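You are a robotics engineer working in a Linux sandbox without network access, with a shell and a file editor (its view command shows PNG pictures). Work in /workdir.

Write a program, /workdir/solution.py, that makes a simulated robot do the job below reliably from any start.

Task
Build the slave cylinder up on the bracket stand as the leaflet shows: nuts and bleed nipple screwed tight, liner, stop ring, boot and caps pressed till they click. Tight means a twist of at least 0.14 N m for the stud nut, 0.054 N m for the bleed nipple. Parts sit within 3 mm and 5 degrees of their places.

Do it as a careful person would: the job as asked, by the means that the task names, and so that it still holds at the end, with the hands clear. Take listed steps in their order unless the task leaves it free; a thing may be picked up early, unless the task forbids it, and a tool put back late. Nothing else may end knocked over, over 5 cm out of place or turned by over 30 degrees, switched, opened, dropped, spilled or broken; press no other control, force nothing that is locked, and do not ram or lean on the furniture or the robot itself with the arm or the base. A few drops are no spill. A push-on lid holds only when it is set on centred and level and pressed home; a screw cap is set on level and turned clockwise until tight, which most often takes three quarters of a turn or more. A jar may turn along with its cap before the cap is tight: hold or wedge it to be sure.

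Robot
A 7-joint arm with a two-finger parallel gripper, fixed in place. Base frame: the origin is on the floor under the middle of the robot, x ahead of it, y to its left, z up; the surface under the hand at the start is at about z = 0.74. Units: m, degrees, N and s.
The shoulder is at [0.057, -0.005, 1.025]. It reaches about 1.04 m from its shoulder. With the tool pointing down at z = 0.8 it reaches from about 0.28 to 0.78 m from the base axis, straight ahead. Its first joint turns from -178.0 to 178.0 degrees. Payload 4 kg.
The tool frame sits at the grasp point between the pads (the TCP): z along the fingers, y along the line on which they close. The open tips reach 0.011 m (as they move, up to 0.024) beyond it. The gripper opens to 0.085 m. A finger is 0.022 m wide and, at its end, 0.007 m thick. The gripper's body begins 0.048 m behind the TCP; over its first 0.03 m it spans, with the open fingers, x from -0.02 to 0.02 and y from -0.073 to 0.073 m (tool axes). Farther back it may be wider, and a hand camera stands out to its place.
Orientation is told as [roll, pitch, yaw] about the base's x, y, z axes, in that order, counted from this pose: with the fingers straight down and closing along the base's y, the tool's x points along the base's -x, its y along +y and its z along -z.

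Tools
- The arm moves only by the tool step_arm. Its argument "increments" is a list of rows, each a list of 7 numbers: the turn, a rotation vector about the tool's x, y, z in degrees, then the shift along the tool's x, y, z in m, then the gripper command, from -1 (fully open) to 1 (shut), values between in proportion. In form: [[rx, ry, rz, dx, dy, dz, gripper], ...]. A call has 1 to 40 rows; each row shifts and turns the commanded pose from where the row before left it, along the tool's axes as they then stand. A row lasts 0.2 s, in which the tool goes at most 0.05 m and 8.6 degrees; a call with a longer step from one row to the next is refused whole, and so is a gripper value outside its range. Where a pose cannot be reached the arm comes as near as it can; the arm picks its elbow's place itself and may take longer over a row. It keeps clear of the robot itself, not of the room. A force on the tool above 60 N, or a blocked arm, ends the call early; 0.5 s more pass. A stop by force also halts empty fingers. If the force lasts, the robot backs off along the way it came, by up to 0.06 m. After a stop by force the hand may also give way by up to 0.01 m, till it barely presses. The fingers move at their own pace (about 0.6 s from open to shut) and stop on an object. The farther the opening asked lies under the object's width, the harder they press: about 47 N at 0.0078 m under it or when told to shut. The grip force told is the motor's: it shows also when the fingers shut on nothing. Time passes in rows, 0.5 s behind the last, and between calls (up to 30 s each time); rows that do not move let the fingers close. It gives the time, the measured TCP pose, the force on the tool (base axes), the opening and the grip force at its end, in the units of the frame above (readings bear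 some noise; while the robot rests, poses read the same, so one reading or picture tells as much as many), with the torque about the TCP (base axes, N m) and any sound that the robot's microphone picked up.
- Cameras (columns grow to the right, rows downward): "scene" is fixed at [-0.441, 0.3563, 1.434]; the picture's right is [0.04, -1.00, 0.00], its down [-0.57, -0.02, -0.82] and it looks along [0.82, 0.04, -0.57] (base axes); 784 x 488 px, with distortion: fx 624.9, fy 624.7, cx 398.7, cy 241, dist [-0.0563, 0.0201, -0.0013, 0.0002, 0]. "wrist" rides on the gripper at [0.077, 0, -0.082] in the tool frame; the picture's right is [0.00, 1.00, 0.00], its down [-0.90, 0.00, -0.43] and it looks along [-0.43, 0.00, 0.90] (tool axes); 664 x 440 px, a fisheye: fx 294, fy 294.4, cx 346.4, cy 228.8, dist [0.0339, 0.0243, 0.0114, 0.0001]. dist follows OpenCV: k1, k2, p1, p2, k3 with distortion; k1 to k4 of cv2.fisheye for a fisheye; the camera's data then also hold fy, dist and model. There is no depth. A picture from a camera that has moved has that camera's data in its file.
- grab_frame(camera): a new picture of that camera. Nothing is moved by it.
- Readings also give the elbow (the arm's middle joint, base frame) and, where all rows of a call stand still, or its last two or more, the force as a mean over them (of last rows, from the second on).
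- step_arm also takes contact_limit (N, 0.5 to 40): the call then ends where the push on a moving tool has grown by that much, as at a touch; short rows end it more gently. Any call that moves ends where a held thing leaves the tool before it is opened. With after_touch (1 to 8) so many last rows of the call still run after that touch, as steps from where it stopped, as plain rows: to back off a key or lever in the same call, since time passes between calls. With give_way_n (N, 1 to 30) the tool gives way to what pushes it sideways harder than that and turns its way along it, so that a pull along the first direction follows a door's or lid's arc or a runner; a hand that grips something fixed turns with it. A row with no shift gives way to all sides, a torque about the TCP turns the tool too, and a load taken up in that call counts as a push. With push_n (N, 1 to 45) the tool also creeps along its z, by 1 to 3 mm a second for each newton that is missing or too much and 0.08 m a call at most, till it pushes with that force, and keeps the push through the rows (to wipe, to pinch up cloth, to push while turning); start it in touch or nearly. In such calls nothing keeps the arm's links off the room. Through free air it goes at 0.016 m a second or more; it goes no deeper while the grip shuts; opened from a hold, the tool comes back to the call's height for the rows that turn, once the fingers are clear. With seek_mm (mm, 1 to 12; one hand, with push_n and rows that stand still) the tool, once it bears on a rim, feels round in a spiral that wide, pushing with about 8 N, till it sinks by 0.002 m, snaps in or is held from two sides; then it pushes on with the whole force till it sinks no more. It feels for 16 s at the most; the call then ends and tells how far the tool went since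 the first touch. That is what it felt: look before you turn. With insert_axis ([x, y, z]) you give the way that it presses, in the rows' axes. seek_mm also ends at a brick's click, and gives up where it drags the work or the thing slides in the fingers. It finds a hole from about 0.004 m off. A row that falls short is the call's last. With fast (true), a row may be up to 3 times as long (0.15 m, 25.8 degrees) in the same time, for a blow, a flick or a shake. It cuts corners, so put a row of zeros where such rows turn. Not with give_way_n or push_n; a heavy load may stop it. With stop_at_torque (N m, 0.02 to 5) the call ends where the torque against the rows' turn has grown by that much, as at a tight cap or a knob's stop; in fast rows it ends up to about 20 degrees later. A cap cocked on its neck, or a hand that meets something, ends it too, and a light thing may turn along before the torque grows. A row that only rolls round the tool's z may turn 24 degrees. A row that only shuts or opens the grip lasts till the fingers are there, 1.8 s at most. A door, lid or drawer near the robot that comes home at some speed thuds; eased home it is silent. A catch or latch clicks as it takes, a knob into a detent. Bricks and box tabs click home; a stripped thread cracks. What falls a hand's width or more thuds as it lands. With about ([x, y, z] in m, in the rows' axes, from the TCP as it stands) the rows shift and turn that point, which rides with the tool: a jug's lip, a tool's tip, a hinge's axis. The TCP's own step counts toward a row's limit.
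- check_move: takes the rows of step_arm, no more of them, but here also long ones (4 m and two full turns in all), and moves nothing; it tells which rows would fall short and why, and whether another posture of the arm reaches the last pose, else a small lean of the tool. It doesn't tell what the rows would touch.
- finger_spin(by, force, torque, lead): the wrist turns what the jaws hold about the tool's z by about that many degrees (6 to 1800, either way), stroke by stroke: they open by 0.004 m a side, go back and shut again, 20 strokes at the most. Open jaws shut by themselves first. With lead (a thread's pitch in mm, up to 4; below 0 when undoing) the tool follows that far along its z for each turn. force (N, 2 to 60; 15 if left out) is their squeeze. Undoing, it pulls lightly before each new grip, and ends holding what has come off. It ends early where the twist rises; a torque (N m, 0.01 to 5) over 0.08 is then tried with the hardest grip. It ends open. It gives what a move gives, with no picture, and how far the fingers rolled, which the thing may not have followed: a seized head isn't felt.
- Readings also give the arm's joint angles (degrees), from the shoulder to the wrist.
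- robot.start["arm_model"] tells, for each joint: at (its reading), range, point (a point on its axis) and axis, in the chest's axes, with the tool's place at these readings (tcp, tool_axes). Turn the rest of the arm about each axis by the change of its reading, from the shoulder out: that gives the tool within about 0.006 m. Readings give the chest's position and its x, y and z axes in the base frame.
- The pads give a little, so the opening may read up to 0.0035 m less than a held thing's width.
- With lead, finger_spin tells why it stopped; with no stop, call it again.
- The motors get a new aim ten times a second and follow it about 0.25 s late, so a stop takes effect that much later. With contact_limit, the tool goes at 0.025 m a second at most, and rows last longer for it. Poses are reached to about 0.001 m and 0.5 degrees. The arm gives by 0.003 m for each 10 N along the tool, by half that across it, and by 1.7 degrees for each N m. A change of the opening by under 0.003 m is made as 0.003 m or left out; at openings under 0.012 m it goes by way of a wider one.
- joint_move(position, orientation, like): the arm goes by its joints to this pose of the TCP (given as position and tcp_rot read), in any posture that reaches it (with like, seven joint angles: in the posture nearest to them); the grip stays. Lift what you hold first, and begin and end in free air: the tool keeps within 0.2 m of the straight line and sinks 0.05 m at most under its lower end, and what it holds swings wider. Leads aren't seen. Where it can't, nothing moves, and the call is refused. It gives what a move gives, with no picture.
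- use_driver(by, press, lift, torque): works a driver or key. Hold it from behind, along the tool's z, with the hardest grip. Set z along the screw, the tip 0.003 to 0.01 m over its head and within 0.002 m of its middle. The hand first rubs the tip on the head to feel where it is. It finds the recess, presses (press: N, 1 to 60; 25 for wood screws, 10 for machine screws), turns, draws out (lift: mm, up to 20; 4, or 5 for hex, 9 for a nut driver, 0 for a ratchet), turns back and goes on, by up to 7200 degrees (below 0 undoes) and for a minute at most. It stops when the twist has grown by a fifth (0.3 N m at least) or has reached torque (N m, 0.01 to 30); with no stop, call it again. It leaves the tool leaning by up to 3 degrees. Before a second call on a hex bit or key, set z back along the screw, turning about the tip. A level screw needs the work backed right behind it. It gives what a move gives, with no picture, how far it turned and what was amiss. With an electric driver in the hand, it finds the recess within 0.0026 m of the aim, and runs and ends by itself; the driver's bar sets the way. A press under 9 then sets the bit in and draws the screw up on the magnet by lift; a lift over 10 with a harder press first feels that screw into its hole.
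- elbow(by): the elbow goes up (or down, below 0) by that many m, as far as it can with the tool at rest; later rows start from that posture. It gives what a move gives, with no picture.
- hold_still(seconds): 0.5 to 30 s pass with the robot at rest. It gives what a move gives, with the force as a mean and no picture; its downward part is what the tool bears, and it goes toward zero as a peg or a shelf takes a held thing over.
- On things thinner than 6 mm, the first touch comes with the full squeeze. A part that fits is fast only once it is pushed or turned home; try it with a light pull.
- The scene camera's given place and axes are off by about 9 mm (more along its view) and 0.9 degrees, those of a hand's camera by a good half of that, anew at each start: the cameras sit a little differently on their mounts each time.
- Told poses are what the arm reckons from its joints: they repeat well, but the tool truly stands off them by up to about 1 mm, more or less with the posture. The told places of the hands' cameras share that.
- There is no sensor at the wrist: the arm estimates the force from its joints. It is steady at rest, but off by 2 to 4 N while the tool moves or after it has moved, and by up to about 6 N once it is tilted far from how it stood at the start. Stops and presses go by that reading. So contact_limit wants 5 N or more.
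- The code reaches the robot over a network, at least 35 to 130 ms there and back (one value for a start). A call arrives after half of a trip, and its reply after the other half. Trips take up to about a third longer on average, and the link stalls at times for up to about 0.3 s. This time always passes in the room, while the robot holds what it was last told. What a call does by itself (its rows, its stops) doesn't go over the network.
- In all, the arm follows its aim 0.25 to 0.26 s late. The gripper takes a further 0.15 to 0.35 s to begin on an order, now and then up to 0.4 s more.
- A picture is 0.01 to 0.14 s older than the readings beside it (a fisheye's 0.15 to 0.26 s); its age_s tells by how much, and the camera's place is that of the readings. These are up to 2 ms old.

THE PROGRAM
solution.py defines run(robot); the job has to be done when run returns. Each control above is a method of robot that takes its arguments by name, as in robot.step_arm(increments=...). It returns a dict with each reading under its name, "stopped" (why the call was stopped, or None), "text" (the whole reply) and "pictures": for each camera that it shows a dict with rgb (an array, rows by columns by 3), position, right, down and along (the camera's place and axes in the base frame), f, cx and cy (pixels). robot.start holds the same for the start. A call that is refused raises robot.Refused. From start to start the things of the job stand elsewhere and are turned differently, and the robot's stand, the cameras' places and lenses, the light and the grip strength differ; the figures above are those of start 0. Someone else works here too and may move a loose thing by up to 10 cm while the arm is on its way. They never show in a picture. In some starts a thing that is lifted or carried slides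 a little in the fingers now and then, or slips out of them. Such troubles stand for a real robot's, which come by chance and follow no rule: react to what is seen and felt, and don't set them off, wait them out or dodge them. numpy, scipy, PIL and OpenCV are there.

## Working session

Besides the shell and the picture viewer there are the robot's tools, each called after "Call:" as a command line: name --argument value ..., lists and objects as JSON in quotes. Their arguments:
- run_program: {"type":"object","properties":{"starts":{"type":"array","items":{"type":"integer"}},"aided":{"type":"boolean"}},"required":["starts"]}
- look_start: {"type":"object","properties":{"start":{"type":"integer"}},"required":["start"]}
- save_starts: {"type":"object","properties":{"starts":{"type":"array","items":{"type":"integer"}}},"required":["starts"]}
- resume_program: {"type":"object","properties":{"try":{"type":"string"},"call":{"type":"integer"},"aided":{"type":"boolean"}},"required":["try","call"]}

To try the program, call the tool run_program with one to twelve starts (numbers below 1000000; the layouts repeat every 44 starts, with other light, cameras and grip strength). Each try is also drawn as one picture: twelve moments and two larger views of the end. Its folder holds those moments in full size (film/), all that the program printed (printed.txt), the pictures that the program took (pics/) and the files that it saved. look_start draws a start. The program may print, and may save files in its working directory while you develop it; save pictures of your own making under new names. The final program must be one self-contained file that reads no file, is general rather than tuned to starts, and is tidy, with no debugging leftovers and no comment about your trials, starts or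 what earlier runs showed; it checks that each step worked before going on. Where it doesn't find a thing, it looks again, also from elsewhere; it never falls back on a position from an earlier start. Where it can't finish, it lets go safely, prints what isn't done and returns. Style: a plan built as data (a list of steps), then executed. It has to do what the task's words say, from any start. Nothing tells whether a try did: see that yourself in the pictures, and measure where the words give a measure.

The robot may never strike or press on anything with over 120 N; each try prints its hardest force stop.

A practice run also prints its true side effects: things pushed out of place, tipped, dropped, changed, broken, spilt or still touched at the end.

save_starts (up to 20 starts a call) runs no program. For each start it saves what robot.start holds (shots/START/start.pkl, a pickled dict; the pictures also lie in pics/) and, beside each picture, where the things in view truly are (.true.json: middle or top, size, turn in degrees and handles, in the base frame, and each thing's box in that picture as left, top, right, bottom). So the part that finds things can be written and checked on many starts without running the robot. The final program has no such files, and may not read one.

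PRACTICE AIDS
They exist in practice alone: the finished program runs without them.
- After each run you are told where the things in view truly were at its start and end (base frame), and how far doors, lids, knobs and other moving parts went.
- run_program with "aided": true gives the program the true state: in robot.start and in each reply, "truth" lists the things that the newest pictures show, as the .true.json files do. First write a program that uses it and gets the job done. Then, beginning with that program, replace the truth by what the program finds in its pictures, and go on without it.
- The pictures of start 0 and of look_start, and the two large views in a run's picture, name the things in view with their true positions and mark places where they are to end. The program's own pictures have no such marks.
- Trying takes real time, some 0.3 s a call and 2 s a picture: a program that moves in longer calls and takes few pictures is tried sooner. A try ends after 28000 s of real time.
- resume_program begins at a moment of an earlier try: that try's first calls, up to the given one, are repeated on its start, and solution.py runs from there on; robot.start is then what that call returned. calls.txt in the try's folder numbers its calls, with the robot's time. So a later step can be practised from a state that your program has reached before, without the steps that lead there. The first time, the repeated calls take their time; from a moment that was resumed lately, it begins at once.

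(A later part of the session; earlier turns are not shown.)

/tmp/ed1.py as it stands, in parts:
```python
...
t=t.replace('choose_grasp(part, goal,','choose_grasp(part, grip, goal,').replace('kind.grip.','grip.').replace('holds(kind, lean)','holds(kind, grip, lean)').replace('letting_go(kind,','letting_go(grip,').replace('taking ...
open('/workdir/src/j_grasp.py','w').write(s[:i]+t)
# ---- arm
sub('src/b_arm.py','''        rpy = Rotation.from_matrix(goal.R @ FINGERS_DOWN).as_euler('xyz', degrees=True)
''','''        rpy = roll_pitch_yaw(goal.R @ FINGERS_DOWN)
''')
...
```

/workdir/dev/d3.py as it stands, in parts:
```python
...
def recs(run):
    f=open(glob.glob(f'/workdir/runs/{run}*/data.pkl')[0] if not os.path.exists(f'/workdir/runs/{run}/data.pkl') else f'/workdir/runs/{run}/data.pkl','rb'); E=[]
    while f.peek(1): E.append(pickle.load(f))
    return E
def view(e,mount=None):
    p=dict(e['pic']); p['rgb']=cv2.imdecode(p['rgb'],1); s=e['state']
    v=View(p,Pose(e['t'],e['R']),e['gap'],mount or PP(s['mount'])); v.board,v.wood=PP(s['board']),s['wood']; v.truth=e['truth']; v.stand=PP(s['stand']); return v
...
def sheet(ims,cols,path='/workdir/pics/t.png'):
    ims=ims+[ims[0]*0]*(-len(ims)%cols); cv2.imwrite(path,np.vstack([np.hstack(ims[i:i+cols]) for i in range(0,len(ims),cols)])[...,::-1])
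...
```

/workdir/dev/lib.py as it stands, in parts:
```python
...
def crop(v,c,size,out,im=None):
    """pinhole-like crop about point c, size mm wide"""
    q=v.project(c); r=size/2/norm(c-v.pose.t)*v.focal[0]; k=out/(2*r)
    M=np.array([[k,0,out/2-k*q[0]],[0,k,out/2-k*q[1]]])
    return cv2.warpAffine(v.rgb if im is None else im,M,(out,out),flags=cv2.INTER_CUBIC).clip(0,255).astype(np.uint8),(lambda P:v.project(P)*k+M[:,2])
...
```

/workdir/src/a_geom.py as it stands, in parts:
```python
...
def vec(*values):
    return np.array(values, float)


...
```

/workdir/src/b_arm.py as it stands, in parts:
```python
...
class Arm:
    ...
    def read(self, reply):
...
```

Call:
run_program --starts '[1,2,3,4,5,6,7,8,9,10,11,12]' --aided true

```text
start 1: the program crashed; ended at 117 s after 56 calls; force stops 0; side effects: none; picture: runs/072_start1/film.png
truly, at the start (base frame, m): flange gasket middle [0.199, 0.628, 0.761], turned -45.0 degrees; cylinder barrel middle [0.205, 0.464, 0.793], turned -45.0 degrees; thick washer middle [0.12, 0.566, 0.761], turned -45.0 degrees; thick washer middle [0.156, 0.53, 0.761], turned -45.0 degrees; return spring middle [0.569, 0.007, 0.769], turned 144.0 degrees; cup seal middle [0.644, 0.233, 0.757], turned -154.0 degrees; cylinder piston middle [0.636, 0.151, 0.765], turned -144.0 degrees; clutch rod middle [0.672, 0.17, 0.789], turned -45.0 degrees; steel liner middle [0.279, 0.541, 0.76], turned -45.0 degrees; stud nut middle [0.081, 0.527, 0.763], turned -45.0 degrees; stud nut middle [0.117, 0.491, 0.763], turned -45.0 degrees; brass stop ring middle [0.553, 0.253, 0.756], turned -135.0 degrees; bleed nipple middle [0.614, 0.194, 0.758], turned -57.0 degrees; red dust cap middle [0.579, -0.044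, 0.746], turned 46.0 degrees; rubber boot middle [0.627, 0.03, 0.77], turned 91.0 degrees; blue rod tip middle [0.682, 0.125, 0.76], turned -67.0 degrees
truly, at the end (base frame, m): flange gasket middle [0.199, 0.628, 0.761], turned -45.0 degrees; cylinder barrel middle [0.205, 0.464, 0.793], turned -45.0 degrees; thick washer middle [0.12, 0.566, 0.761], turned -45.0 degrees; thick washer middle [0.156, 0.53, 0.761], turned -45.0 degrees; return spring middle [0.201, 0.463, 0.775], turned -165.0 degrees; cup seal middle [0.278, 0.459, 0.757], turned -104.0 degrees; cylinder piston middle [0.636, 0.151, 0.765], turned -144.0 degrees; clutch rod middle [0.672, 0.17, 0.789], turned -45.0 degrees; steel liner middle [0.279, 0.541, 0.76], turned -45.0 degrees; stud nut middle [0.081, 0.527, 0.763], turned -45.0 degrees; stud nut middle [0.117, 0.491, 0.763], turned -45.0 degrees; brass stop ring middle [0.553, 0.253, 0.756], turned -135.0 degrees; bleed nipple middle [0.614, 0.194, 0.758], turned -57.0 degrees; red dust cap middle [0.579, -0.044, 0.746], turned 46.0 degrees; rubber boot middle [0.627, 0.03, 0.77], turned 91.0 degrees; blue rod tip middle [0.682, 0.125, 0.76], turned -67.0 degrees
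Traceback (most recent call last):
  File "solution.py", line 2124, in run
    goal=f.upright(rim+Z*.6,[24],range(0,360,15),*f.parts); f.travel(goal+Z*35)
                                                            ~~~~~~~~^^^^^^^^^^^
  File "solution.py", line 1154, in travel
    if not self.arrives(goal, opening):
           ~~~~~~~~~~~~^^^^^^^^^^^^^^^
  File "solution.py", line 1151, in arrives
    return self.cross(goal, opening) or self.cross(high) and self.cross(goal, opening)
           ~~~~~~~~~~^^^^^^^^^^^^^^^
  File "solution.py", line 1185, in cross
    if arm.swing(over):
       ~~~~~~~~~^^^^^^
  File "solution.py", line 239, in swing
    raise Trouble(f'a move was stopped: {self.stopped}')
<run_path>.Trouble: a move was stopped: the held thing left the tool; the commanded pose is now the measured one

start 2: the program ran to its end; ended at 153 s after 69 calls; force stops 0; side effects: none; picture: runs/072_start2/film.png
truly, at the start (base frame, m): flange gasket middle [0.199, 0.769, 0.761], turned -45.0 degrees; cylinder barrel middle [0.205, 0.606, 0.793], turned -45.0 degrees; thick washer middle [0.12, 0.707, 0.761], turned -45.0 degrees; thick washer middle [0.156, 0.672, 0.761], turned -45.0 degrees; return spring middle [0.53, 0.389, 0.769], turned 60.0 degrees; cup seal middle [0.588, 0.333, 0.757], turned -65.0 degrees; cylinder piston middle [0.634, 0.181, 0.765], turned 103.0 degrees; clutch rod middle [0.672, 0.311, 0.789], turned -45.0 degrees; steel liner middle [0.279, 0.682, 0.76], turned -45.0 degrees; stud nut middle [0.081, 0.668, 0.763], turned -45.0 degrees; stud nut middle [0.117, 0.633, 0.763], turned -45.0 degrees; brass stop ring middle [0.704, 0.287, 0.756], turned -14.0 degrees; bleed nipple middle [0.525, 0.293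, 0.758], turned -156.0 degrees; red dust cap middle [0.515, 0.165, 0.758], turned -25.0 degrees; rubber boot middle [0.657, 0.363, 0.77], turned 149.0 degrees; blue rod tip middle [0.727, 0.223, 0.748], turned 46.0 degrees
truly, at the end (base frame, m): flange gasket middle [0.199, 0.769, 0.761], turned -45.0 degrees; cylinder barrel middle [0.205, 0.606, 0.793], turned -45.0 degrees; thick washer middle [0.12, 0.707, 0.761], turned -45.0 degrees; thick washer middle [0.156, 0.672, 0.761], turned -45.0 degrees; return spring middle [0.202, 0.604, 0.775], turned -141.0 degrees; steel liner middle [0.279, 0.682, 0.76], turned -45.0 degrees; stud nut middle [0.081, 0.668, 0.763], turned -45.0 degrees; stud nut middle [0.117, 0.633, 0.763], turned -45.0 degrees; bleed nipple middle [0.525, 0.293, 0.758], turned -156.0 degrees; red dust cap middle [0.515, 0.165, 0.758], turned -25.0 degrees; box spanner middle [0.092, 0.573, 0.812], turned -45.0 degrees; slave cylinder job board middle [0.364, 0.463, 0.758], turned -45.0 degrees; bracket stand middle [0.408, 0.507, 0.797], turned -45.0 degrees; slave cylinder leaflet middle [0.536, 0.727, 0.873], turned -45.0 degrees
RESULT d 6.1 off -1.0 short 0.0 gap 18.0 INHAND [471.4  44.1  78.7] tilt 0/0 SLID [(array([ 386.5, -271.6,  -77.4]), 0)]

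start 3: the program ran to its end; ended at 147 s after 68 calls; force stops 0; side effects: none; picture: runs/072_start3/film.png
truly, at the start (base frame, m): flange gasket middle [0.199, 0.628, 0.761], turned -45.0 degrees; cylinder barrel middle [0.205, 0.464, 0.793], turned -45.0 degrees; thick washer middle [0.12, 0.566, 0.761], turned -45.0 degrees; thick washer middle [0.156, 0.53, 0.761], turned -45.0 degrees; return spring middle [0.709, 0.184, 0.769], turned 13.0 degrees; cup seal middle [0.517, 0.025, 0.757], turned -139.0 degrees; cylinder piston middle [0.522, 0.189, 0.765], turned -55.0 degrees; clutch rod middle [0.672, 0.17, 0.789], turned -45.0 degrees; steel liner middle [0.279, 0.541, 0.76], turned -45.0 degrees; stud nut middle [0.081, 0.527, 0.763], turned -45.0 degrees; stud nut middle [0.117, 0.491, 0.763], turned -45.0 degrees; brass stop ring middle [0.556, 0.282, 0.756], turned 135.0 degrees; bleed nipple middle [0.601, 0.265, 0.758], turned -110.0 degrees; red dust cap middle [0.546, -0.073, 0.746], turned -91.0 degrees; rubber boot middle [0.668, 0.072, 0.77], turned -166.0 degrees; blue rod tip middle [0.636, 0.154, 0.76], turned -76.0 degrees
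truly, at the end (base frame, m): flange gasket middle [0.199, 0.628, 0.761], turned -45.0 degrees; cylinder barrel middle [0.205, 0.464, 0.793], turned -45.0 degrees; thick washer middle [0.12, 0.566, 0.761], turned -45.0 degrees; thick washer middle [0.156, 0.53, 0.761], turned -45.0 degrees; cup seal middle [0.202, 0.463, 0.829], turned -138.0 degrees; cylinder piston middle [0.522, 0.189, 0.765], turned -55.0 degrees; clutch rod middle [0.672, 0.17, 0.789], turned -45.0 degrees; steel liner middle [0.279, 0.541, 0.76], turned -45.0 degrees; stud nut middle [0.081, 0.527, 0.763], turned -45.0 degrees; stud nut middle [0.117, 0.491, 0.763], turned -45.0 degrees; brass stop ring middle [0.556, 0.282, 0.756], turned 135.0 degrees; bleed nipple middle [0.601, 0.265, 0.758], turned -110.0 degrees; red dust cap middle [0.546, -0.073, 0.746], turned -91.0 degrees; rubber boot middle [0.668, 0.072, 0.77], turned -166.0 degrees; blue rod tip middle [0.636, 0.154, 0.76], turned -76.0 degrees; box spanner middle [0.092, 0.431, 0.812], turned -45.0 degrees
RESULT d 6.1 off 1.5 short 0.0 gap 20.9 INHAND [-0.4  0.2  0.6] tilt 0/0 [(array([ 0.5,  0.1, -5.1]), 16)]

start 4: the program ran to its end; ended at 138 s after 66 calls; force stops 0; side effects: none; picture: runs/072_start4/film.png
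truly, at the start (base frame, m): flange gasket middle [0.235, 0.663, 0.761], turned -45.0 degrees; cylinder barrel middle [0.241, 0.5, 0.793], turned -45.0 degrees; thick washer middle [0.156, 0.601, 0.761], turned -45.0 degrees; thick washer middle [0.191, 0.566, 0.761], turned -45.0 degrees; return spring middle [0.576, 0.177, 0.769], turned 24.0 degrees; cup seal middle [0.564, 0.071, 0.757], turned -27.0 degrees; cylinder piston middle [0.624, 0.262, 0.765], turned -148.0 degrees; clutch rod middle [0.707, 0.205, 0.789], turned -45.0 degrees; steel liner middle [0.315, 0.576, 0.76], turned -45.0 degrees; stud nut middle [0.117, 0.562, 0.763], turned -45.0 degrees; stud nut middle [0.152, 0.527, 0.763], turned -45.0 degrees; brass stop ring middle [0.572, 0.295, 0.756], turned 112.0 degrees; bleed nipple middle [0.538, 0.044, 0.758], turned -169.0 degrees; red dust cap middle [0.605, 0.37, 0.758], turned 133.0 degrees; rubber boot middle [0.691, 0.1, 0.77], turned 149.0 degrees; blue rod tip middle [0.764, 0.21, 0.76], turned -11.0 degrees
truly, at the end (base frame, m): flange gasket middle [0.235, 0.663, 0.761], turned -45.0 degrees; cylinder barrel middle [0.241, 0.5, 0.793], turned -45.0 degrees; thick washer middle [0.156, 0.601, 0.761], turned -45.0 degrees; thick washer middle [0.191, 0.566, 0.761], turned -45.0 degrees; cup seal middle [0.237, 0.498, 0.829], turned -29.0 degrees; cylinder piston middle [0.624, 0.262, 0.765], turned -148.0 degrees; clutch rod middle [0.707, 0.205, 0.789], turned -45.0 degrees; steel liner middle [0.315, 0.576, 0.76], turned -45.0 degrees; stud nut middle [0.117, 0.562, 0.763], turned -45.0 degrees; stud nut middle [0.152, 0.527, 0.763], turned -45.0 degrees; brass stop ring middle [0.572, 0.295, 0.756], turned 112.0 degrees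; bleed nipple middle [0.483, 0.08, 0.758], turned -171.0 degrees; rubber boot middle [0.691, 0.1, 0.77], turned 149.0 degrees; blue rod tip middle [0.764, 0.21, 0.76], turned -11.0 degrees; box spanner middle [0.127, 0.467, 0.812], turned -45.0 degrees; bracket stand middle [0.443, 0.401, 0.797], turned -45.0 degrees
RESULT d 6.1 off -1.5 short 0.0 gap 21.1 INHAND [ 0.7 -0.2 -0.1] tilt 0/0 [(array([ 0.7, -0.1, -5. ]), 13)]

start 5: the program crashed; ended at 117 s after 54 calls; force stops 0; side effects: slave cup is still touched; picture: runs/072_start5/film.png
truly, at the start (base frame, m): flange gasket middle [0.235, 0.663, 0.761], turned -45.0 degrees; cylinder barrel middle [0.241, 0.5, 0.793], turned -45.0 degrees; thick washer middle [0.156, 0.601, 0.761], turned -45.0 degrees; thick washer middle [0.191, 0.566, 0.761], turned -45.0 degrees; return spring middle [0.769, 0.182, 0.769], turned 76.0 degrees; cup seal middle [0.597, 0.269, 0.757], turned -9.0 degrees; cylinder piston middle [0.668, 0.212, 0.765], turned -119.0 degrees; clutch rod middle [0.707, 0.205, 0.789], turned -45.0 degrees; steel liner middle [0.315, 0.576, 0.76], turned -45.0 degrees; stud nut middle [0.117, 0.562, 0.763], turned -45.0 degrees; stud nut middle [0.152, 0.527, 0.763], turned -45.0 degrees; brass stop ring middle [0.61, 0.023, 0.756], turned 133.0 degrees; bleed nipple middle [0.564, 0.206, 0.758], turned 151.0 degrees; red dust cap middle [0.701, 0.036, 0.746], turned -132.0 degrees; rubber boot middle [0.723, 0.154, 0.77], turned 138.0 degrees; blue rod tip middle [0.756, 0.224, 0.76], turned 123.0 degrees
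truly, at the end (base frame, m): flange gasket middle [0.235, 0.663, 0.761], turned -45.0 degrees; cylinder barrel middle [0.241, 0.5, 0.793], turned -45.0 degrees; thick washer middle [0.156, 0.601, 0.761], turned -45.0 degrees; thick washer middle [0.191, 0.566, 0.761], turned -45.0 degrees; return spring middle [0.237, 0.499, 0.775], turned -173.0 degrees; cup seal middle [0.597, 0.269, 0.757], turned -9.0 degrees; cylinder piston middle [0.668, 0.212, 0.765], turned -119.0 degrees; clutch rod middle [0.707, 0.205, 0.789], turned -45.0 degrees; steel liner middle [0.315, 0.576, 0.76], turned -45.0 degrees; stud nut middle [0.117, 0.562, 0.763], turned -45.0 degrees; stud nut middle [0.152, 0.527, 0.763], turned -45.0 degrees; brass stop ring middle [0.61, 0.023, 0.756], turned 133.0 degrees; bleed nipple middle [0.564, 0.206, 0.758], turned 151.0 degrees; red dust cap middle [0.701, 0.036, 0.746], turned -132.0 degrees; rubber boot middle [0.723, 0.154, 0.77], turned 138.0 degrees; blue rod tip middle [0.756, 0.224, 0.76], turned 123.0 degrees
Traceback (most recent call last):
  File "solution.py", line 2120, in run
    f.travel(first+Z*25,32); f.go(first+-Z*(6.1-d),still=2); f.go(20,still=2); f.go(32,first+Z*15,tool+Z*15,still=1); f.go(tool,still=2); f.go(19.5,still=1)
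                                                             ~~~~^^^^^^^^^^^^
  File "solution.py", line 1146, in go
    raise Trouble(f'a move was stopped: {arm.stopped}')
<run_path>.Trouble: a move was stopped: stopped in row 3: the held thing left the tool; the commanded pose is now the measured one

start 6: the program ran to its end; ended at 139 s after 69 calls; force stops 0; side effects: none; picture: runs/072_start6/film.png
truly, at the start (base frame, m): flange gasket middle [0.199, 0.628, 0.761], turned -45.0 degrees; cylinder barrel middle [0.205, 0.464, 0.793], turned -45.0 degrees; thick washer middle [0.12, 0.566, 0.761], turned -45.0 degrees; thick washer middle [0.156, 0.53, 0.761], turned -45.0 degrees; return spring middle [0.713, 0.126, 0.769], turned -163.0 degrees; cup seal middle [0.662, 0.096, 0.757], turned -129.0 degrees; cylinder piston middle [0.45, 0.093, 0.765], turned 40.0 degrees; clutch rod middle [0.672, 0.17, 0.789], turned -45.0 degrees; steel liner middle [0.298, 0.559, 0.76], turned 50.0 degrees; stud nut middle [0.081, 0.527, 0.763], turned -45.0 degrees; stud nut middle [0.117, 0.491, 0.763], turned -45.0 degrees; brass stop ring middle [0.651, 0.216, 0.756], turned -11.0 degrees; bleed nipple middle [0.56, 0.112, 0.758], turned -78.0 degrees; red dust cap middle [0.482, 0.225, 0.758], turned -55.0 degrees; rubber boot middle [0.598, 0.177, 0.77], turned -93.0 degrees; blue rod tip middle [0.637, 0.036, 0.76], turned -72.0 degrees
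truly, at the end (base frame, m): flange gasket middle [0.199, 0.628, 0.761], turned -45.0 degrees; cylinder barrel middle [0.205, 0.464, 0.793], turned -45.0 degrees; thick washer middle [0.12, 0.566, 0.761], turned -45.0 degrees; thick washer middle [0.156, 0.53, 0.761], turned -45.0 degrees; return spring middle [0.202, 0.463, 0.775], turned -163.0 degrees; cylinder piston middle [0.45, 0.093, 0.765], turned 40.0 degrees; clutch rod middle [0.672, 0.17, 0.789], turned -45.0 degrees; steel liner middle [0.298, 0.559, 0.76], turned 50.0 degrees; stud nut middle [0.081, 0.527, 0.763], turned -45.0 degrees; stud nut middle [0.117, 0.491, 0.763], turned -45.0 degrees; box spanner middle [0.092, 0.431, 0.812], turned -45.0 degrees; bracket stand middle [0.408, 0.366, 0.797], turned -45.0 degrees; slave cylinder job board middle [0.364, 0.322, 0.758], turned -45.0 degrees
RESULT d 2.5 off 1.0 short 0.0 gap 20.1 INHAND [583.5 -66.4  75.1] tilt 0/0 SLID [(array([ 461.1, -365.3,  -77.7]), 0)]

start 7: the program ran to its end; ended at 140 s after 66 calls; force stops 0; side effects: none; picture: runs/072_start7/film.png
truly, at the start (base frame, m): flange gasket middle [0.27, 0.628, 0.761], turned -45.0 degrees; cylinder barrel middle [0.276, 0.464, 0.793], turned -45.0 degrees; thick washer middle [0.191, 0.566, 0.761], turned -45.0 degrees; thick washer middle [0.226, 0.53, 0.761], turned -45.0 degrees; return spring middle [0.762, 0.124, 0.769], turned -141.0 degrees; cup seal middle [0.68, 0.288, 0.757], turned -106.0 degrees; cylinder piston middle [0.607, 0.22, 0.765], turned 170.0 degrees; clutch rod middle [0.742, 0.17, 0.789], turned -45.0 degrees; steel liner middle [0.35, 0.541, 0.76], turned -45.0 degrees; stud nut middle [0.152, 0.527, 0.763], turned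 -45.0 degrees; stud nut middle [0.187, 0.491, 0.763], turned -45.0 degrees; brass stop ring middle [0.673, 0.058, 0.756], turned 145.0 degrees; bleed nipple middle [0.524, 0.081, 0.758], turned -48.0 degrees; rubber boot middle [0.633, 0.132, 0.77], turned 57.0 degrees; blue rod tip middle [0.688, -0.036, 0.748], turned -141.0 degrees; bracket stand middle [0.479, 0.366, 0.797], turned -45.0 degrees
truly, at the end (base frame, m): flange gasket middle [0.27, 0.628, 0.761], turned -45.0 degrees; cylinder barrel middle [0.276, 0.464, 0.793], turned -45.0 degrees; thick washer middle [0.191, 0.566, 0.761], turned -45.0 degrees; thick washer middle [0.226, 0.53, 0.761], turned -45.0 degrees; cup seal middle [0.272, 0.463, 0.829], turned -106.0 degrees; cylinder piston middle [0.607, 0.22, 0.765], turned 170.0 degrees; clutch rod middle [0.742, 0.17, 0.789], turned -45.0 degrees; steel liner middle [0.35, 0.541, 0.76], turned -45.0 degrees; stud nut middle [0.152, 0.527, 0.763], turned -45.0 degrees; stud nut middle [0.187, 0.491, 0.763], turned -45.0 degrees; brass stop ring middle [0.673, 0.058, 0.756], turned 145.0 degrees; bleed nipple middle [0.524, 0.081, 0.758], turned -48.0 degrees; rubber boot middle [0.633, 0.132, 0.77], turned 57.0 degrees; blue rod tip middle [0.688, -0.036, 0.748], turned -141.0 degrees; box spanner middle [0.163, 0.431, 0.812], turned -45.0 degrees; bracket stand middle [0.479, 0.366, 0.797], turned -45.0 degrees
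RESULT d 2.5 off -1.0 short 0.0 gap 20.9 INHAND [-0.3  0.2 -0.5] tilt 4/0 [(array([-1.1,  0. , -5.4]), 17)]

start 8: the program crashed; ended at 74 s after 34 calls; force stops 0; side effects: none; picture: runs/072_start8/film.png
truly, at the start (base frame, m): flange gasket middle [0.164, 0.734, 0.761], turned -45.0 degrees; cylinder barrel middle [0.17, 0.57, 0.793], turned -45.0 degrees; thick washer middle [0.085, 0.672, 0.761], turned -45.0 degrees; thick washer middle [0.12, 0.636, 0.761], turned -45.0 degrees; return spring middle [0.55, 0.293, 0.769], turned -166.0 degrees; cup seal middle [0.641, 0.181, 0.757], turned 13.0 degrees; cylinder piston middle [0.449, 0.136, 0.765], turned -165.0 degrees; clutch rod middle [0.636, 0.276, 0.789], turned -45.0 degrees; steel liner middle [0.258, 0.639, 0.76], turned 126.0 degrees; stud nut middle [0.046, 0.633, 0.763], turned -45.0 degrees; stud nut middle [0.081, 0.598, 0.763], turned -45.0 degrees; brass stop ring middle [0.683, 0.26, 0.756], turned -44.0 degrees; bleed nipple middle [0.591, 0.112, 0.746], turned 156.0 degrees; red dust cap middle [0.553, 0.146, 0.758], turned 22.0 degrees; rubber boot middle [0.519, 0.078, 0.77], turned 159.0 degrees; blue rod tip middle [0.634, 0.333, 0.76], turned -17.0 degrees
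truly, at the end (base frame, m): flange gasket middle [0.164, 0.734, 0.761], turned -45.0 degrees; cylinder barrel middle [0.17, 0.57, 0.793], turned -45.0 degrees; thick washer middle [0.085, 0.672, 0.761], turned -45.0 degrees; thick washer middle [0.12, 0.636, 0.761], turned -45.0 degrees; return spring middle [0.554, 0.24, 0.769], turned -166.0 degrees; cup seal middle [0.641, 0.181, 0.757], turned 13.0 degrees; cylinder piston middle [0.449, 0.136, 0.765], turned -165.0 degrees; clutch rod middle [0.636, 0.276, 0.789], turned -45.0 degrees; steel liner middle [0.258, 0.639, 0.76], turned 126.0 degrees; stud nut middle [0.046, 0.633, 0.763], turned -45.0 degrees; stud nut middle [0.081, 0.598, 0.763], turned -45.0 degrees; brass stop ring middle [0.683, 0.26, 0.756], turned -44.0 degrees; bleed nipple middle [0.591, 0.112, 0.746], turned 156.0 degrees; red dust cap middle [0.553, 0.146, 0.758], turned 22.0 degrees; rubber boot middle [0.519, 0.078, 0.77], turned 159.0 degrees; blue rod tip middle [0.634, 0.333, 0.76], turned -17.0 degrees
Traceback (most recent call last):
  File "solution.py", line 2116, in run
    f.bring(_part(f,SPRING)); s=_part(f,SPRING); s.seen.pose=f.seat(s); s.fitted=True
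    ~~~~~~~^^^^^^^^^^^^^^^^^
  File "solution.py", line 2073, in g
    try: r=f(self,*a,**k)
           ~^^^^^^^^^^^^^
  File "solution.py", line 1768, in bring
    self.take(part, grasp)
    ~~~~~~~~~^^^^^^^^^^^^^
  File "solution.py", line 2073, in g
    try: r=f(self,*a,**k)
           ~^^^^^^^^^^^^^
  File "solution.py", line 1561, in take
    raise Trouble(f'the {kind.name} is not gripped')
<run_path>.Trouble: the spring is not gripped

start 9: the program crashed; ended at 124 s after 58 calls; force stops 0; side effects: none; picture: runs/072_start9/film.png
truly, at the start (base frame, m): flange gasket middle [0.27, 0.699, 0.761], turned -45.0 degrees; cylinder barrel middle [0.276, 0.535, 0.793], turned -45.0 degrees; thick washer middle [0.191, 0.636, 0.761], turned -45.0 degrees; thick washer middle [0.226, 0.601, 0.761], turned -45.0 degrees; return spring middle [0.605, 0.444, 0.769], turned 47.0 degrees; cup seal middle [0.661, 0.166, 0.757], turned 25.0 degrees; cylinder piston middle [0.721, 0.313, 0.765], turned 34.0 degrees; clutch rod middle [0.742, 0.24, 0.789], turned -45.0 degrees; steel liner middle [0.373, 0.622, 0.76], turned -158.0 degrees; stud nut middle [0.152, 0.598, 0.763], turned -45.0 degrees; stud nut middle [0.187, 0.562, 0.763], turned -45.0 degrees; brass stop ring middle [0.572, 0.121, 0.756], turned -151.0 degrees; bleed nipple middle [0.73, 0.152, 0.758], turned -91.0 degrees; red dust cap middle [0.597, 0.15, 0.758], turned -60.0 degrees; rubber boot middle [0.665, 0.093, 0.77], turned 134.0 degrees; blue rod tip middle [0.767, 0.265, 0.76], turned -118.0 degrees
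truly, at the end (base frame, m): flange gasket middle [0.27, 0.699, 0.761], turned -45.0 degrees; cylinder barrel middle [0.276, 0.535, 0.793], turned -45.0 degrees; thick washer middle [0.191, 0.636, 0.761], turned -45.0 degrees; thick washer middle [0.226, 0.601, 0.761], turned -45.0 degrees; cup seal middle [0.272, 0.535, 0.801], turned -5.0 degrees; cylinder piston middle [0.721, 0.313, 0.765], turned 34.0 degrees; clutch rod middle [0.742, 0.24, 0.789], turned -45.0 degrees; steel liner middle [0.373, 0.622, 0.76], turned -158.0 degrees; stud nut middle [0.152, 0.598, 0.763], turned -45.0 degrees; stud nut middle [0.187, 0.562, 0.763], turned -45.0 degrees; brass stop ring middle [0.572, 0.121, 0.756], turned -151.0 degrees; bleed nipple middle [0.73, 0.152, 0.758], turned -91.0 degrees; red dust cap middle [0.597, 0.15, 0.758], turned -60.0 degrees; rubber boot middle [0.665, 0.093, 0.77], turned 134.0 degrees; blue rod tip middle [0.767, 0.265, 0.76], turned -118.0 degrees; box spanner middle [0.163, 0.502, 0.812], turned -45.0 degrees
Traceback (most recent call last):
  File "solution.py", line 2124, in run
    goal=f.upright(rim+Z*.6,[24],range(0,360,15),*f.parts); f.travel(goal+Z*35)
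                                                            ~~~~~~~~^^^^^^^^^^^
  File "solution.py", line 1154, in travel
    if not self.arrives(goal, opening):
           ~~~~~~~~~~~~^^^^^^^^^^^^^^^
  File "solution.py", line 1151, in arrives
    return self.cross(goal, opening) or self.cross(high) and self.cross(goal, opening)
           ~~~~~~~~~~^^^^^^^^^^^^^^^
  File "solution.py", line 1185, in cross
    if arm.swing(over):
       ~~~~~~~~~^^^^^^
  File "solution.py", line 239, in swing
    raise Trouble(f'a move was stopped: {self.stopped}')
<run_path>.Trouble: a move was stopped: the held thing left the tool; the commanded pose is now the measured one

start 10: the program crashed; ended at 71 s after 31 calls; force stops 0; side effects: none; picture: runs/072_start10/film.png
truly, at the start (base frame, m): flange gasket middle [0.235, 0.734, 0.761], turned -45.0 degrees; cylinder barrel middle [0.241, 0.57, 0.793], turned -45.0 degrees; thick washer middle [0.156, 0.672, 0.761], turned -45.0 degrees; thick washer middle [0.191, 0.636, 0.761], turned -45.0 degrees; return spring middle [0.683, 0.366, 0.769], turned -2.0 degrees; cup seal middle [0.591, 0.395, 0.757], turned 36.0 degrees; cylinder piston middle [0.716, 0.185, 0.765], turned -131.0 degrees; clutch rod middle [0.707, 0.276, 0.789], turned -45.0 degrees; steel liner middle [0.315, 0.647, 0.76], turned -45.0 degrees; stud nut middle [0.117, 0.633, 0.763], turned -45.0 degrees; stud nut middle [0.152, 0.598, 0.763], turned -45.0 degrees; brass stop ring middle [0.583, 0.09, 0.756], turned 41.0 degrees; bleed nipple middle [0.643, 0.398, 0.758], turned 96.0 degrees; red dust cap middle [0.666, 0.16, 0.758], turned -107.0 degrees; rubber boot middle [0.672, 0.247, 0.77], turned 27.0 degrees;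 blue rod tip middle [0.499, 0.117, 0.76], turned 160.0 degrees
truly, at the end (base frame, m): flange gasket middle [0.235, 0.734, 0.761], turned -45.0 degrees; cylinder barrel middle [0.241, 0.57, 0.793], turned -45.0 degrees; thick washer middle [0.156, 0.672, 0.761], turned -45.0 degrees; thick washer middle [0.191, 0.636, 0.761], turned -45.0 degrees; return spring middle [0.665, 0.313, 0.769], turned -6.0 degrees; cylinder piston middle [0.716, 0.185, 0.765], turned -131.0 degrees; clutch rod middle [0.707, 0.276, 0.789], turned -45.0 degrees; steel liner middle [0.315, 0.647, 0.76], turned -45.0 degrees; stud nut middle [0.117, 0.633, 0.763], turned -45.0 degrees; stud nut middle [0.152, 0.598, 0.763], turned -45.0 degrees; brass stop ring middle [0.583, 0.09, 0.756], turned 41.0 degrees; bleed nipple middle [0.643, 0.398, 0.758], turned 96.0 degrees; red dust cap middle [0.666, 0.16, 0.758], turned -107.0 degrees; rubber boot middle [0.672, 0.247, 0.77], turned 27.0 degrees; blue rod tip middle [0.499, 0.117, 0.76], turned 160.0 degrees; bracket stand middle [0.443, 0.472, 0.797], turned -45.0 degrees
Traceback (most recent call last):
  File "solution.py", line 2116, in run
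    f.bring(_part(f,SPRING)); s=_part(f,SPRING); s.seen.pose=f.seat(s); s.fitted=True
    ~~~~~~~^^^^^^^^^^^^^^^^^
  File "solution.py", line 2073, in g
    try: r=f(self,*a,**k)
           ~^^^^^^^^^^^^^
  File "solution.py", line 1768, in bring
    self.take(part, grasp)
    ~~~~~~~~~^^^^^^^^^^^^^
  File "solution.py", line 2073, in g
    try: r=f(self,*a,**k)
           ~^^^^^^^^^^^^^
  File "solution.py", line 1552, in take
    raise Trouble(f'the {kind.name} is no longer where it was')
<run_path>.Trouble: the spring is no longer where it was

start 11: the program ran to its end; ended at 134 s after 65 calls; force stops 0; side effects: none; picture: runs/072_start11/film.png
truly, at the start (base frame, m): flange gasket middle [0.164, 0.734, 0.761], turned -45.0 degrees; cylinder barrel middle [0.17, 0.57, 0.793], turned -45.0 degrees; thick washer middle [0.085, 0.672, 0.761], turned -45.0 degrees; thick washer middle [0.12, 0.636, 0.761], turned -45.0 degrees; return spring middle [0.511, 0.192, 0.769], turned -130.0 degrees; cup seal middle [0.618, 0.355, 0.757], turned 142.0 degrees; cylinder piston middle [0.52, 0.081, 0.765], turned 178.0 degrees; clutch rod middle [0.636, 0.276, 0.789], turned -45.0 degrees; steel liner middle [0.266, 0.645, 0.76], turned 141.0 degrees; stud nut middle [0.046, 0.633, 0.763], turned -45.0 degrees; stud nut middle [0.081, 0.598, 0.763], turned -45.0 degrees; brass stop ring middle [0.444, 0.177, 0.756], turned 76.0 degrees; bleed nipple middle [0.493, 0.242, 0.758], turned -171.0 degrees; red dust cap middle [0.649, 0.236, 0.758], turned 159.0 degrees; rubber boot middle [0.596, 0.111, 0.766], turned -170.0 degrees; blue rod tip middle [0.512, 0.266, 0.76], turned -31.0 degrees
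truly, at the end (base frame, m): flange gasket middle [0.164, 0.734, 0.761], turned -45.0 degrees; cylinder barrel middle [0.17, 0.57, 0.793], turned -45.0 degrees; thick washer middle [0.085, 0.672, 0.761], turned -45.0 degrees; thick washer middle [0.12, 0.636, 0.761], turned -45.0 degrees; cup seal middle [0.166, 0.569, 0.829], turned 138.0 degrees; cylinder piston middle [0.52, 0.081, 0.765], turned 178.0 degrees; clutch rod middle [0.636, 0.276, 0.789], turned -45.0 degrees; steel liner middle [0.266, 0.645, 0.76], turned 141.0 degrees; stud nut middle [0.046, 0.633, 0.763], turned -45.0 degrees; stud nut middle [0.081, 0.598, 0.763], turned -45.0 degrees; red dust cap middle [0.649, 0.236, 0.758], turned 159.0 degrees; rubber boot middle [0.596, 0.111, 0.766], turned -170.0 degrees; box spanner middle [0.057, 0.537, 0.812], turned -45.0 degrees; slave cylinder job board middle [0.329, 0.428, 0.758], turned -45.0 degrees; bracket stand middle [0.373, 0.472, 0.797], turned -45.0 degrees; slave cylinder leaflet middle [0.522, 0.674, 0.873], turned -40.0 degrees
RESULT d 2.5 off -2.0 short 0.0 gap 20.8 INHAND [-0.4 -0.4  0.3] tilt 1/0 [(array([-0.2,  0.4, -5.2]), 19)]

start 12: the program ran to its end; ended at 135 s after 67 calls; force stops 0; side effects: none; picture: runs/072_start12/film.png
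truly, at the start (base frame, m): flange gasket middle [0.235, 0.592, 0.761], turned -45.0 degrees; cylinder barrel middle [0.241, 0.429, 0.793], turned -45.0 degrees; thick washer middle [0.156, 0.53, 0.761], turned -45.0 degrees; thick washer middle [0.191, 0.495, 0.761], turned -45.0 degrees; return spring middle [0.587, 0.198, 0.769], turned 167.0 degrees; cup seal middle [0.614, -0.01, 0.757], turned -51.0 degrees; cylinder piston middle [0.772, 0.184, 0.752], turned -42.0 degrees; clutch rod middle [0.707, 0.134, 0.789], turned -45.0 degrees; steel liner middle [0.045, 0.46, 0.76], turned -158.0 degrees; stud nut middle [0.117, 0.491, 0.763], turned -45.0 degrees; stud nut middle [0.152, 0.456, 0.763], turned -45.0 degrees; brass stop ring middle [0.728, 0.095, 0.756], turned -89.0 degrees; bleed nipple middle [0.462, 0.45, 0.758], turned -179.0 degrees; red dust cap middle [0.672, 0.153, 0.758], turned 69.0 degrees; rubber boot middle [0.664, 0.029, 0.77], turned -92.0 degrees; blue rod tip middle [0.669, 0.214, 0.76], turned -76.0 degrees
truly, at the end (base frame, m): flange gasket middle [0.235, 0.592, 0.761], turned -45.0 degrees; cylinder barrel middle [0.241, 0.429, 0.793], turned -45.0 degrees; thick washer middle [0.156, 0.53, 0.761], turned -45.0 degrees; thick washer middle [0.191, 0.495, 0.761], turned -45.0 degrees; return spring middle [0.237, 0.428, 0.775], turned -133.0 degrees; cup seal middle [0.614, -0.011, 0.757], turned -51.0 degrees; cylinder piston middle [0.772, 0.184, 0.752], turned -42.0 degrees; clutch rod middle [0.707, 0.134, 0.789], turned -45.0 degrees; steel liner middle [0.045, 0.46, 0.76], turned -158.0 degrees; stud nut middle [0.117, 0.491, 0.763], turned -45.0 degrees; stud nut middle [0.152, 0.456, 0.763], turned -45.0 degrees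; brass stop ring middle [0.728, 0.095, 0.756], turned -89.0 degrees; bleed nipple middle [0.462, 0.45, 0.758], turned -179.0 degrees; red dust cap middle [0.672, 0.153, 0.758], turned 69.0 degrees; rubber boot middle [0.664, 0.029, 0.77], turned -92.0 degrees; blue rod tip middle [0.669, 0.214, 0.76], turned -76.0 degrees
RESULT d 1.6 off 1.5 short 0.0 gap 20.5 INHAND [373.1 440.2  76.4] tilt 0/0 SLID [(array([ 377.5, -438.4,  -77.4]), 0)]
```

```bash
cd /workdir; sed -n 113,121p runs/066_start113/log.txt | cut -c1-170; cat > dev/t_x10.py <<'E'
import glob,re
for f in sorted(glob.glob('/workdir/runs/*/log.txt')):
    L=open(f).read().split('\n')
    for i,l in enumerate(L):
        if ' set_in cup seal' in l and 'TROUBLE' not in l:
            nx=[m for m in L[i+1:i+8] if ' lower ' in m or ' push ' in m or 'bear_down' in m][:3]
            if nx and 'short 0.0' not in nx[0]: print(f.split('/')[-2],'|'.join(re.sub(r' +',' ',m[12:100]) for m in nx))
E
python3 dev/t_x10.py; grep -l "set_in cup seal" runs/*/log.txt | wc -l
```

```text
 280    733 take_bearings cup seal True stand [0.1 0.4 0. ] match 0.45 seat [-0. -0.  0.] INHAND [ 0.3 -0.1 -0.7] tilt 0/0 cpu 0 pic 43
 282    739 lower  short 0.0 tip [ 86.2  -3.  100.5] tilt 0 gap 20.7 sq 5 F [-3.3 -0.4 -0.9]   cpu 0 pic 43
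 282    739 work_in  short 0.1 of 2.0 tip [ 86.2  -3.  100.5] tilt 0 gap 20.7 sq 5 F [-3.3 -0.4 -0.9]   cpu 0 pic 43
 284    742 set_in cup seal tip [ 86.2  -3.7 115.1] tilt 0 gap 30.4 sq 0 F [-1.1  0.9 -0.4]   cpu 0 pic 43
 286    748 lower  short 0.0 tip [85.7 -3.6 94.7] tilt 0 gap 0.0 sq 44 F [-1.5  2.8 -1.1]   cpu 0 pic 43
 286    748 bear_down  tip [85.7 -3.6 94.7] tilt 0 gap 0.0 sq 44 F [-1.5  2.8 -1.1]   cpu 0 pic 43
 287    749 push  False short -0.9 F [-3.3  0.7 -1.4] cpu 0 pic 43
 287    749 sink cup seal tip [ 85.4  -3.7 117.6] tilt 0 gap 0.0 sq 44 F [-3.3  0.7 -1.4]   cpu 0 pic 43
 287    749 fit cup seal  cpu 4 pic 43
63
```

```bash
cd /workdir; for s in 1 2 5 6 12; do echo == $s; tail -n 7 runs/072_start$s/log.txt | cut -c1-190; done; cd dev; cat > t_x11.py <<'E'
from d3 import *
ims=[]
for s in (3,4,7,11):
    E=recs(f'072_start{s}'); e=E[-1]; v=view(e); c=[vec(*t['centre'])*1000 for t in e['truth'] if t['name']=='cup seal'][0]
    ims.append(crop(v,c,60,400)[0])
sheet(ims,4)
E
python3 t_x11.py
```

```text
== 1
  38     78 barrel shift [ 0.2 -0.2  0. ]
  40     85 lower  short 0.0 tip [-185.8  -79.9   82.9] tilt 0 gap 22.8 sq 18 F [-0.2 -0.2 -0.4]   cpu 0 pic 10
  40     85 work_in  short -0.3 of 7.4 tip [-185.8  -79.9   82.9] tilt 0 gap 22.8 sq 18 F [-0.2 -0.2 -0.4]   cpu 0 pic 10
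  42     88 set_in spring tip [-185.4  -80.5  114.6] tilt 0 gap 29.2 sq 0 F [-1.  -1.5 -0.7]   cpu 0 pic 10
  45     93 inspect cup seal True standing [290.3  69.3   5. ] tilt 0 q 1.12 lead 35 err [0.5 0.5 0.3] 0 cpu 0 pic 11
  53    111 gripped tip [290.4  69.2   4.5] tilt 0 gap 19.2 sq 8 F [-0.4 -1.6  3.2]  
  56    113    ! joint_move the held thing left the tool; the commanded pose is now the measured one None
== 2
  44    111 set_in spring tip [-185.7  -80.4  115.4] tilt 0 gap 29.3 sq 0 F [-1.   0.5 -1.8]   cpu 0 pic 10
  48    117 inspect cup seal True standing [279.    0.4   5. ] tilt 0 q 1.10 lead 30 err [ 1.5 -0.4  0. ] 0 cpu 0 pic 11
  56    134 gripped tip [278.5   0.4   4.1] tilt 0 gap 20.4 sq 3 F [ 1.1 -0.3 -0.8]  
  57    134    ! step_arm stopped in row 2: the held thing left the tool; the commanded pose is now the measured one None
  62    143 barrel shift [ 0.  -0.1  0. ]
  62    143 INHAND [470.5  43.9 114.7] tilt 0/0 SLID
  64    150 lower  short 0.0 tip [-186.8  -80.6   82.2] tilt 0 gap 18.0 sq 0 F [ 0.  -0.3 -0.1]   cpu 0 pic 12
== 5
  41     94 work_in  short -0.3 of 5.7 tip [-186.4  -79.5   84.9] tilt 10 gap 23.6 sq 23 F [ 1.2 -0.2 -0.5]   cpu 0 pic 10
  43     97 set_in spring tip [-186.2  -79.9  117.8] tilt 10 gap 29.5 sq 0 F [ 0.4 -1.7 -0.9]   cpu 0 pic 10
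  47    102 inspect cup seal True standing [232.7  11.1   5. ] tilt 0 q 0.72 lead 21 err [ 0.3  1.1 -0.2] 0 cpu 0 pic 11
  51    111    ! step_arm stopped in row 3: the held thing left the tool; the commanded pose is now the measured one None
  52    113    ! step_arm stopped in row 3: the held thing left the tool; the commanded pose is now the measured one None
  53    115    ! step_arm stopped in row 3: the held thing left the tool; the commanded pose is now the measured one None
  54    116    ! step_arm stopped in row 3: the held thing left the tool; the commanded pose is now the measured one None
== 6
  51    109    ! step_arm stopped in row 3: the held thing left the tool; the commanded pose is now the measured one None
  52    111    ! step_arm stopped in row 3: the held thing left the tool; the commanded pose is now the measured one None
  53    112    ! step_arm stopped in row 3: the held thing left the tool; the commanded pose is now the measured one None
  57    120 gripped tip [399.8 -15.4   8.8] tilt 0 gap 20.1 sq 0 F [-0.4  0.6  4.5]  
  62    129 barrel shift [ 0.  -0.2  0. ]
  62    129 INHAND [584.7 -65.9 110.9] tilt 0/0 SLID
  64    136 lower  short 0.0 tip [-184.9  -81.3   82.2] tilt 0 gap 20.1 sq 0 F [ 0.7 -1.1  0.4]   cpu 0 pic 12
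== 12
  42     88 set_in spring tip [-186.2  -80.2  114.9] tilt 0 gap 29.4 sq 0 F [-1.1 -0.5 -0.4]   cpu 0 pic 10
  46     97 inspect cup seal True standing [ 390.1 -124.5    5. ] tilt 0 q 1.02 lead 31 err [0.8 0.8 0. ] 0 cpu 0 pic 11
  51    107    ! step_arm stopped in row 3: the held thing left the tool; the commanded pose is now the measured one None
  55    115 gripped tip [ 390.3 -124.4    9.3] tilt 0 gap 17.3 sq 0 F [-0.5  0.2  1. ]  
  60    124 barrel shift [ 0.2 -0.6  0. ]
  60    124 INHAND [375.2 440.4 111. ] tilt 0/0 SLID
  62    131 lower  short 0.0 tip [-184.7  -79.    83.2] tilt 0 gap 20.5 sq 0 F [0.  0.2 0. ]   cpu 0 pic 12
```

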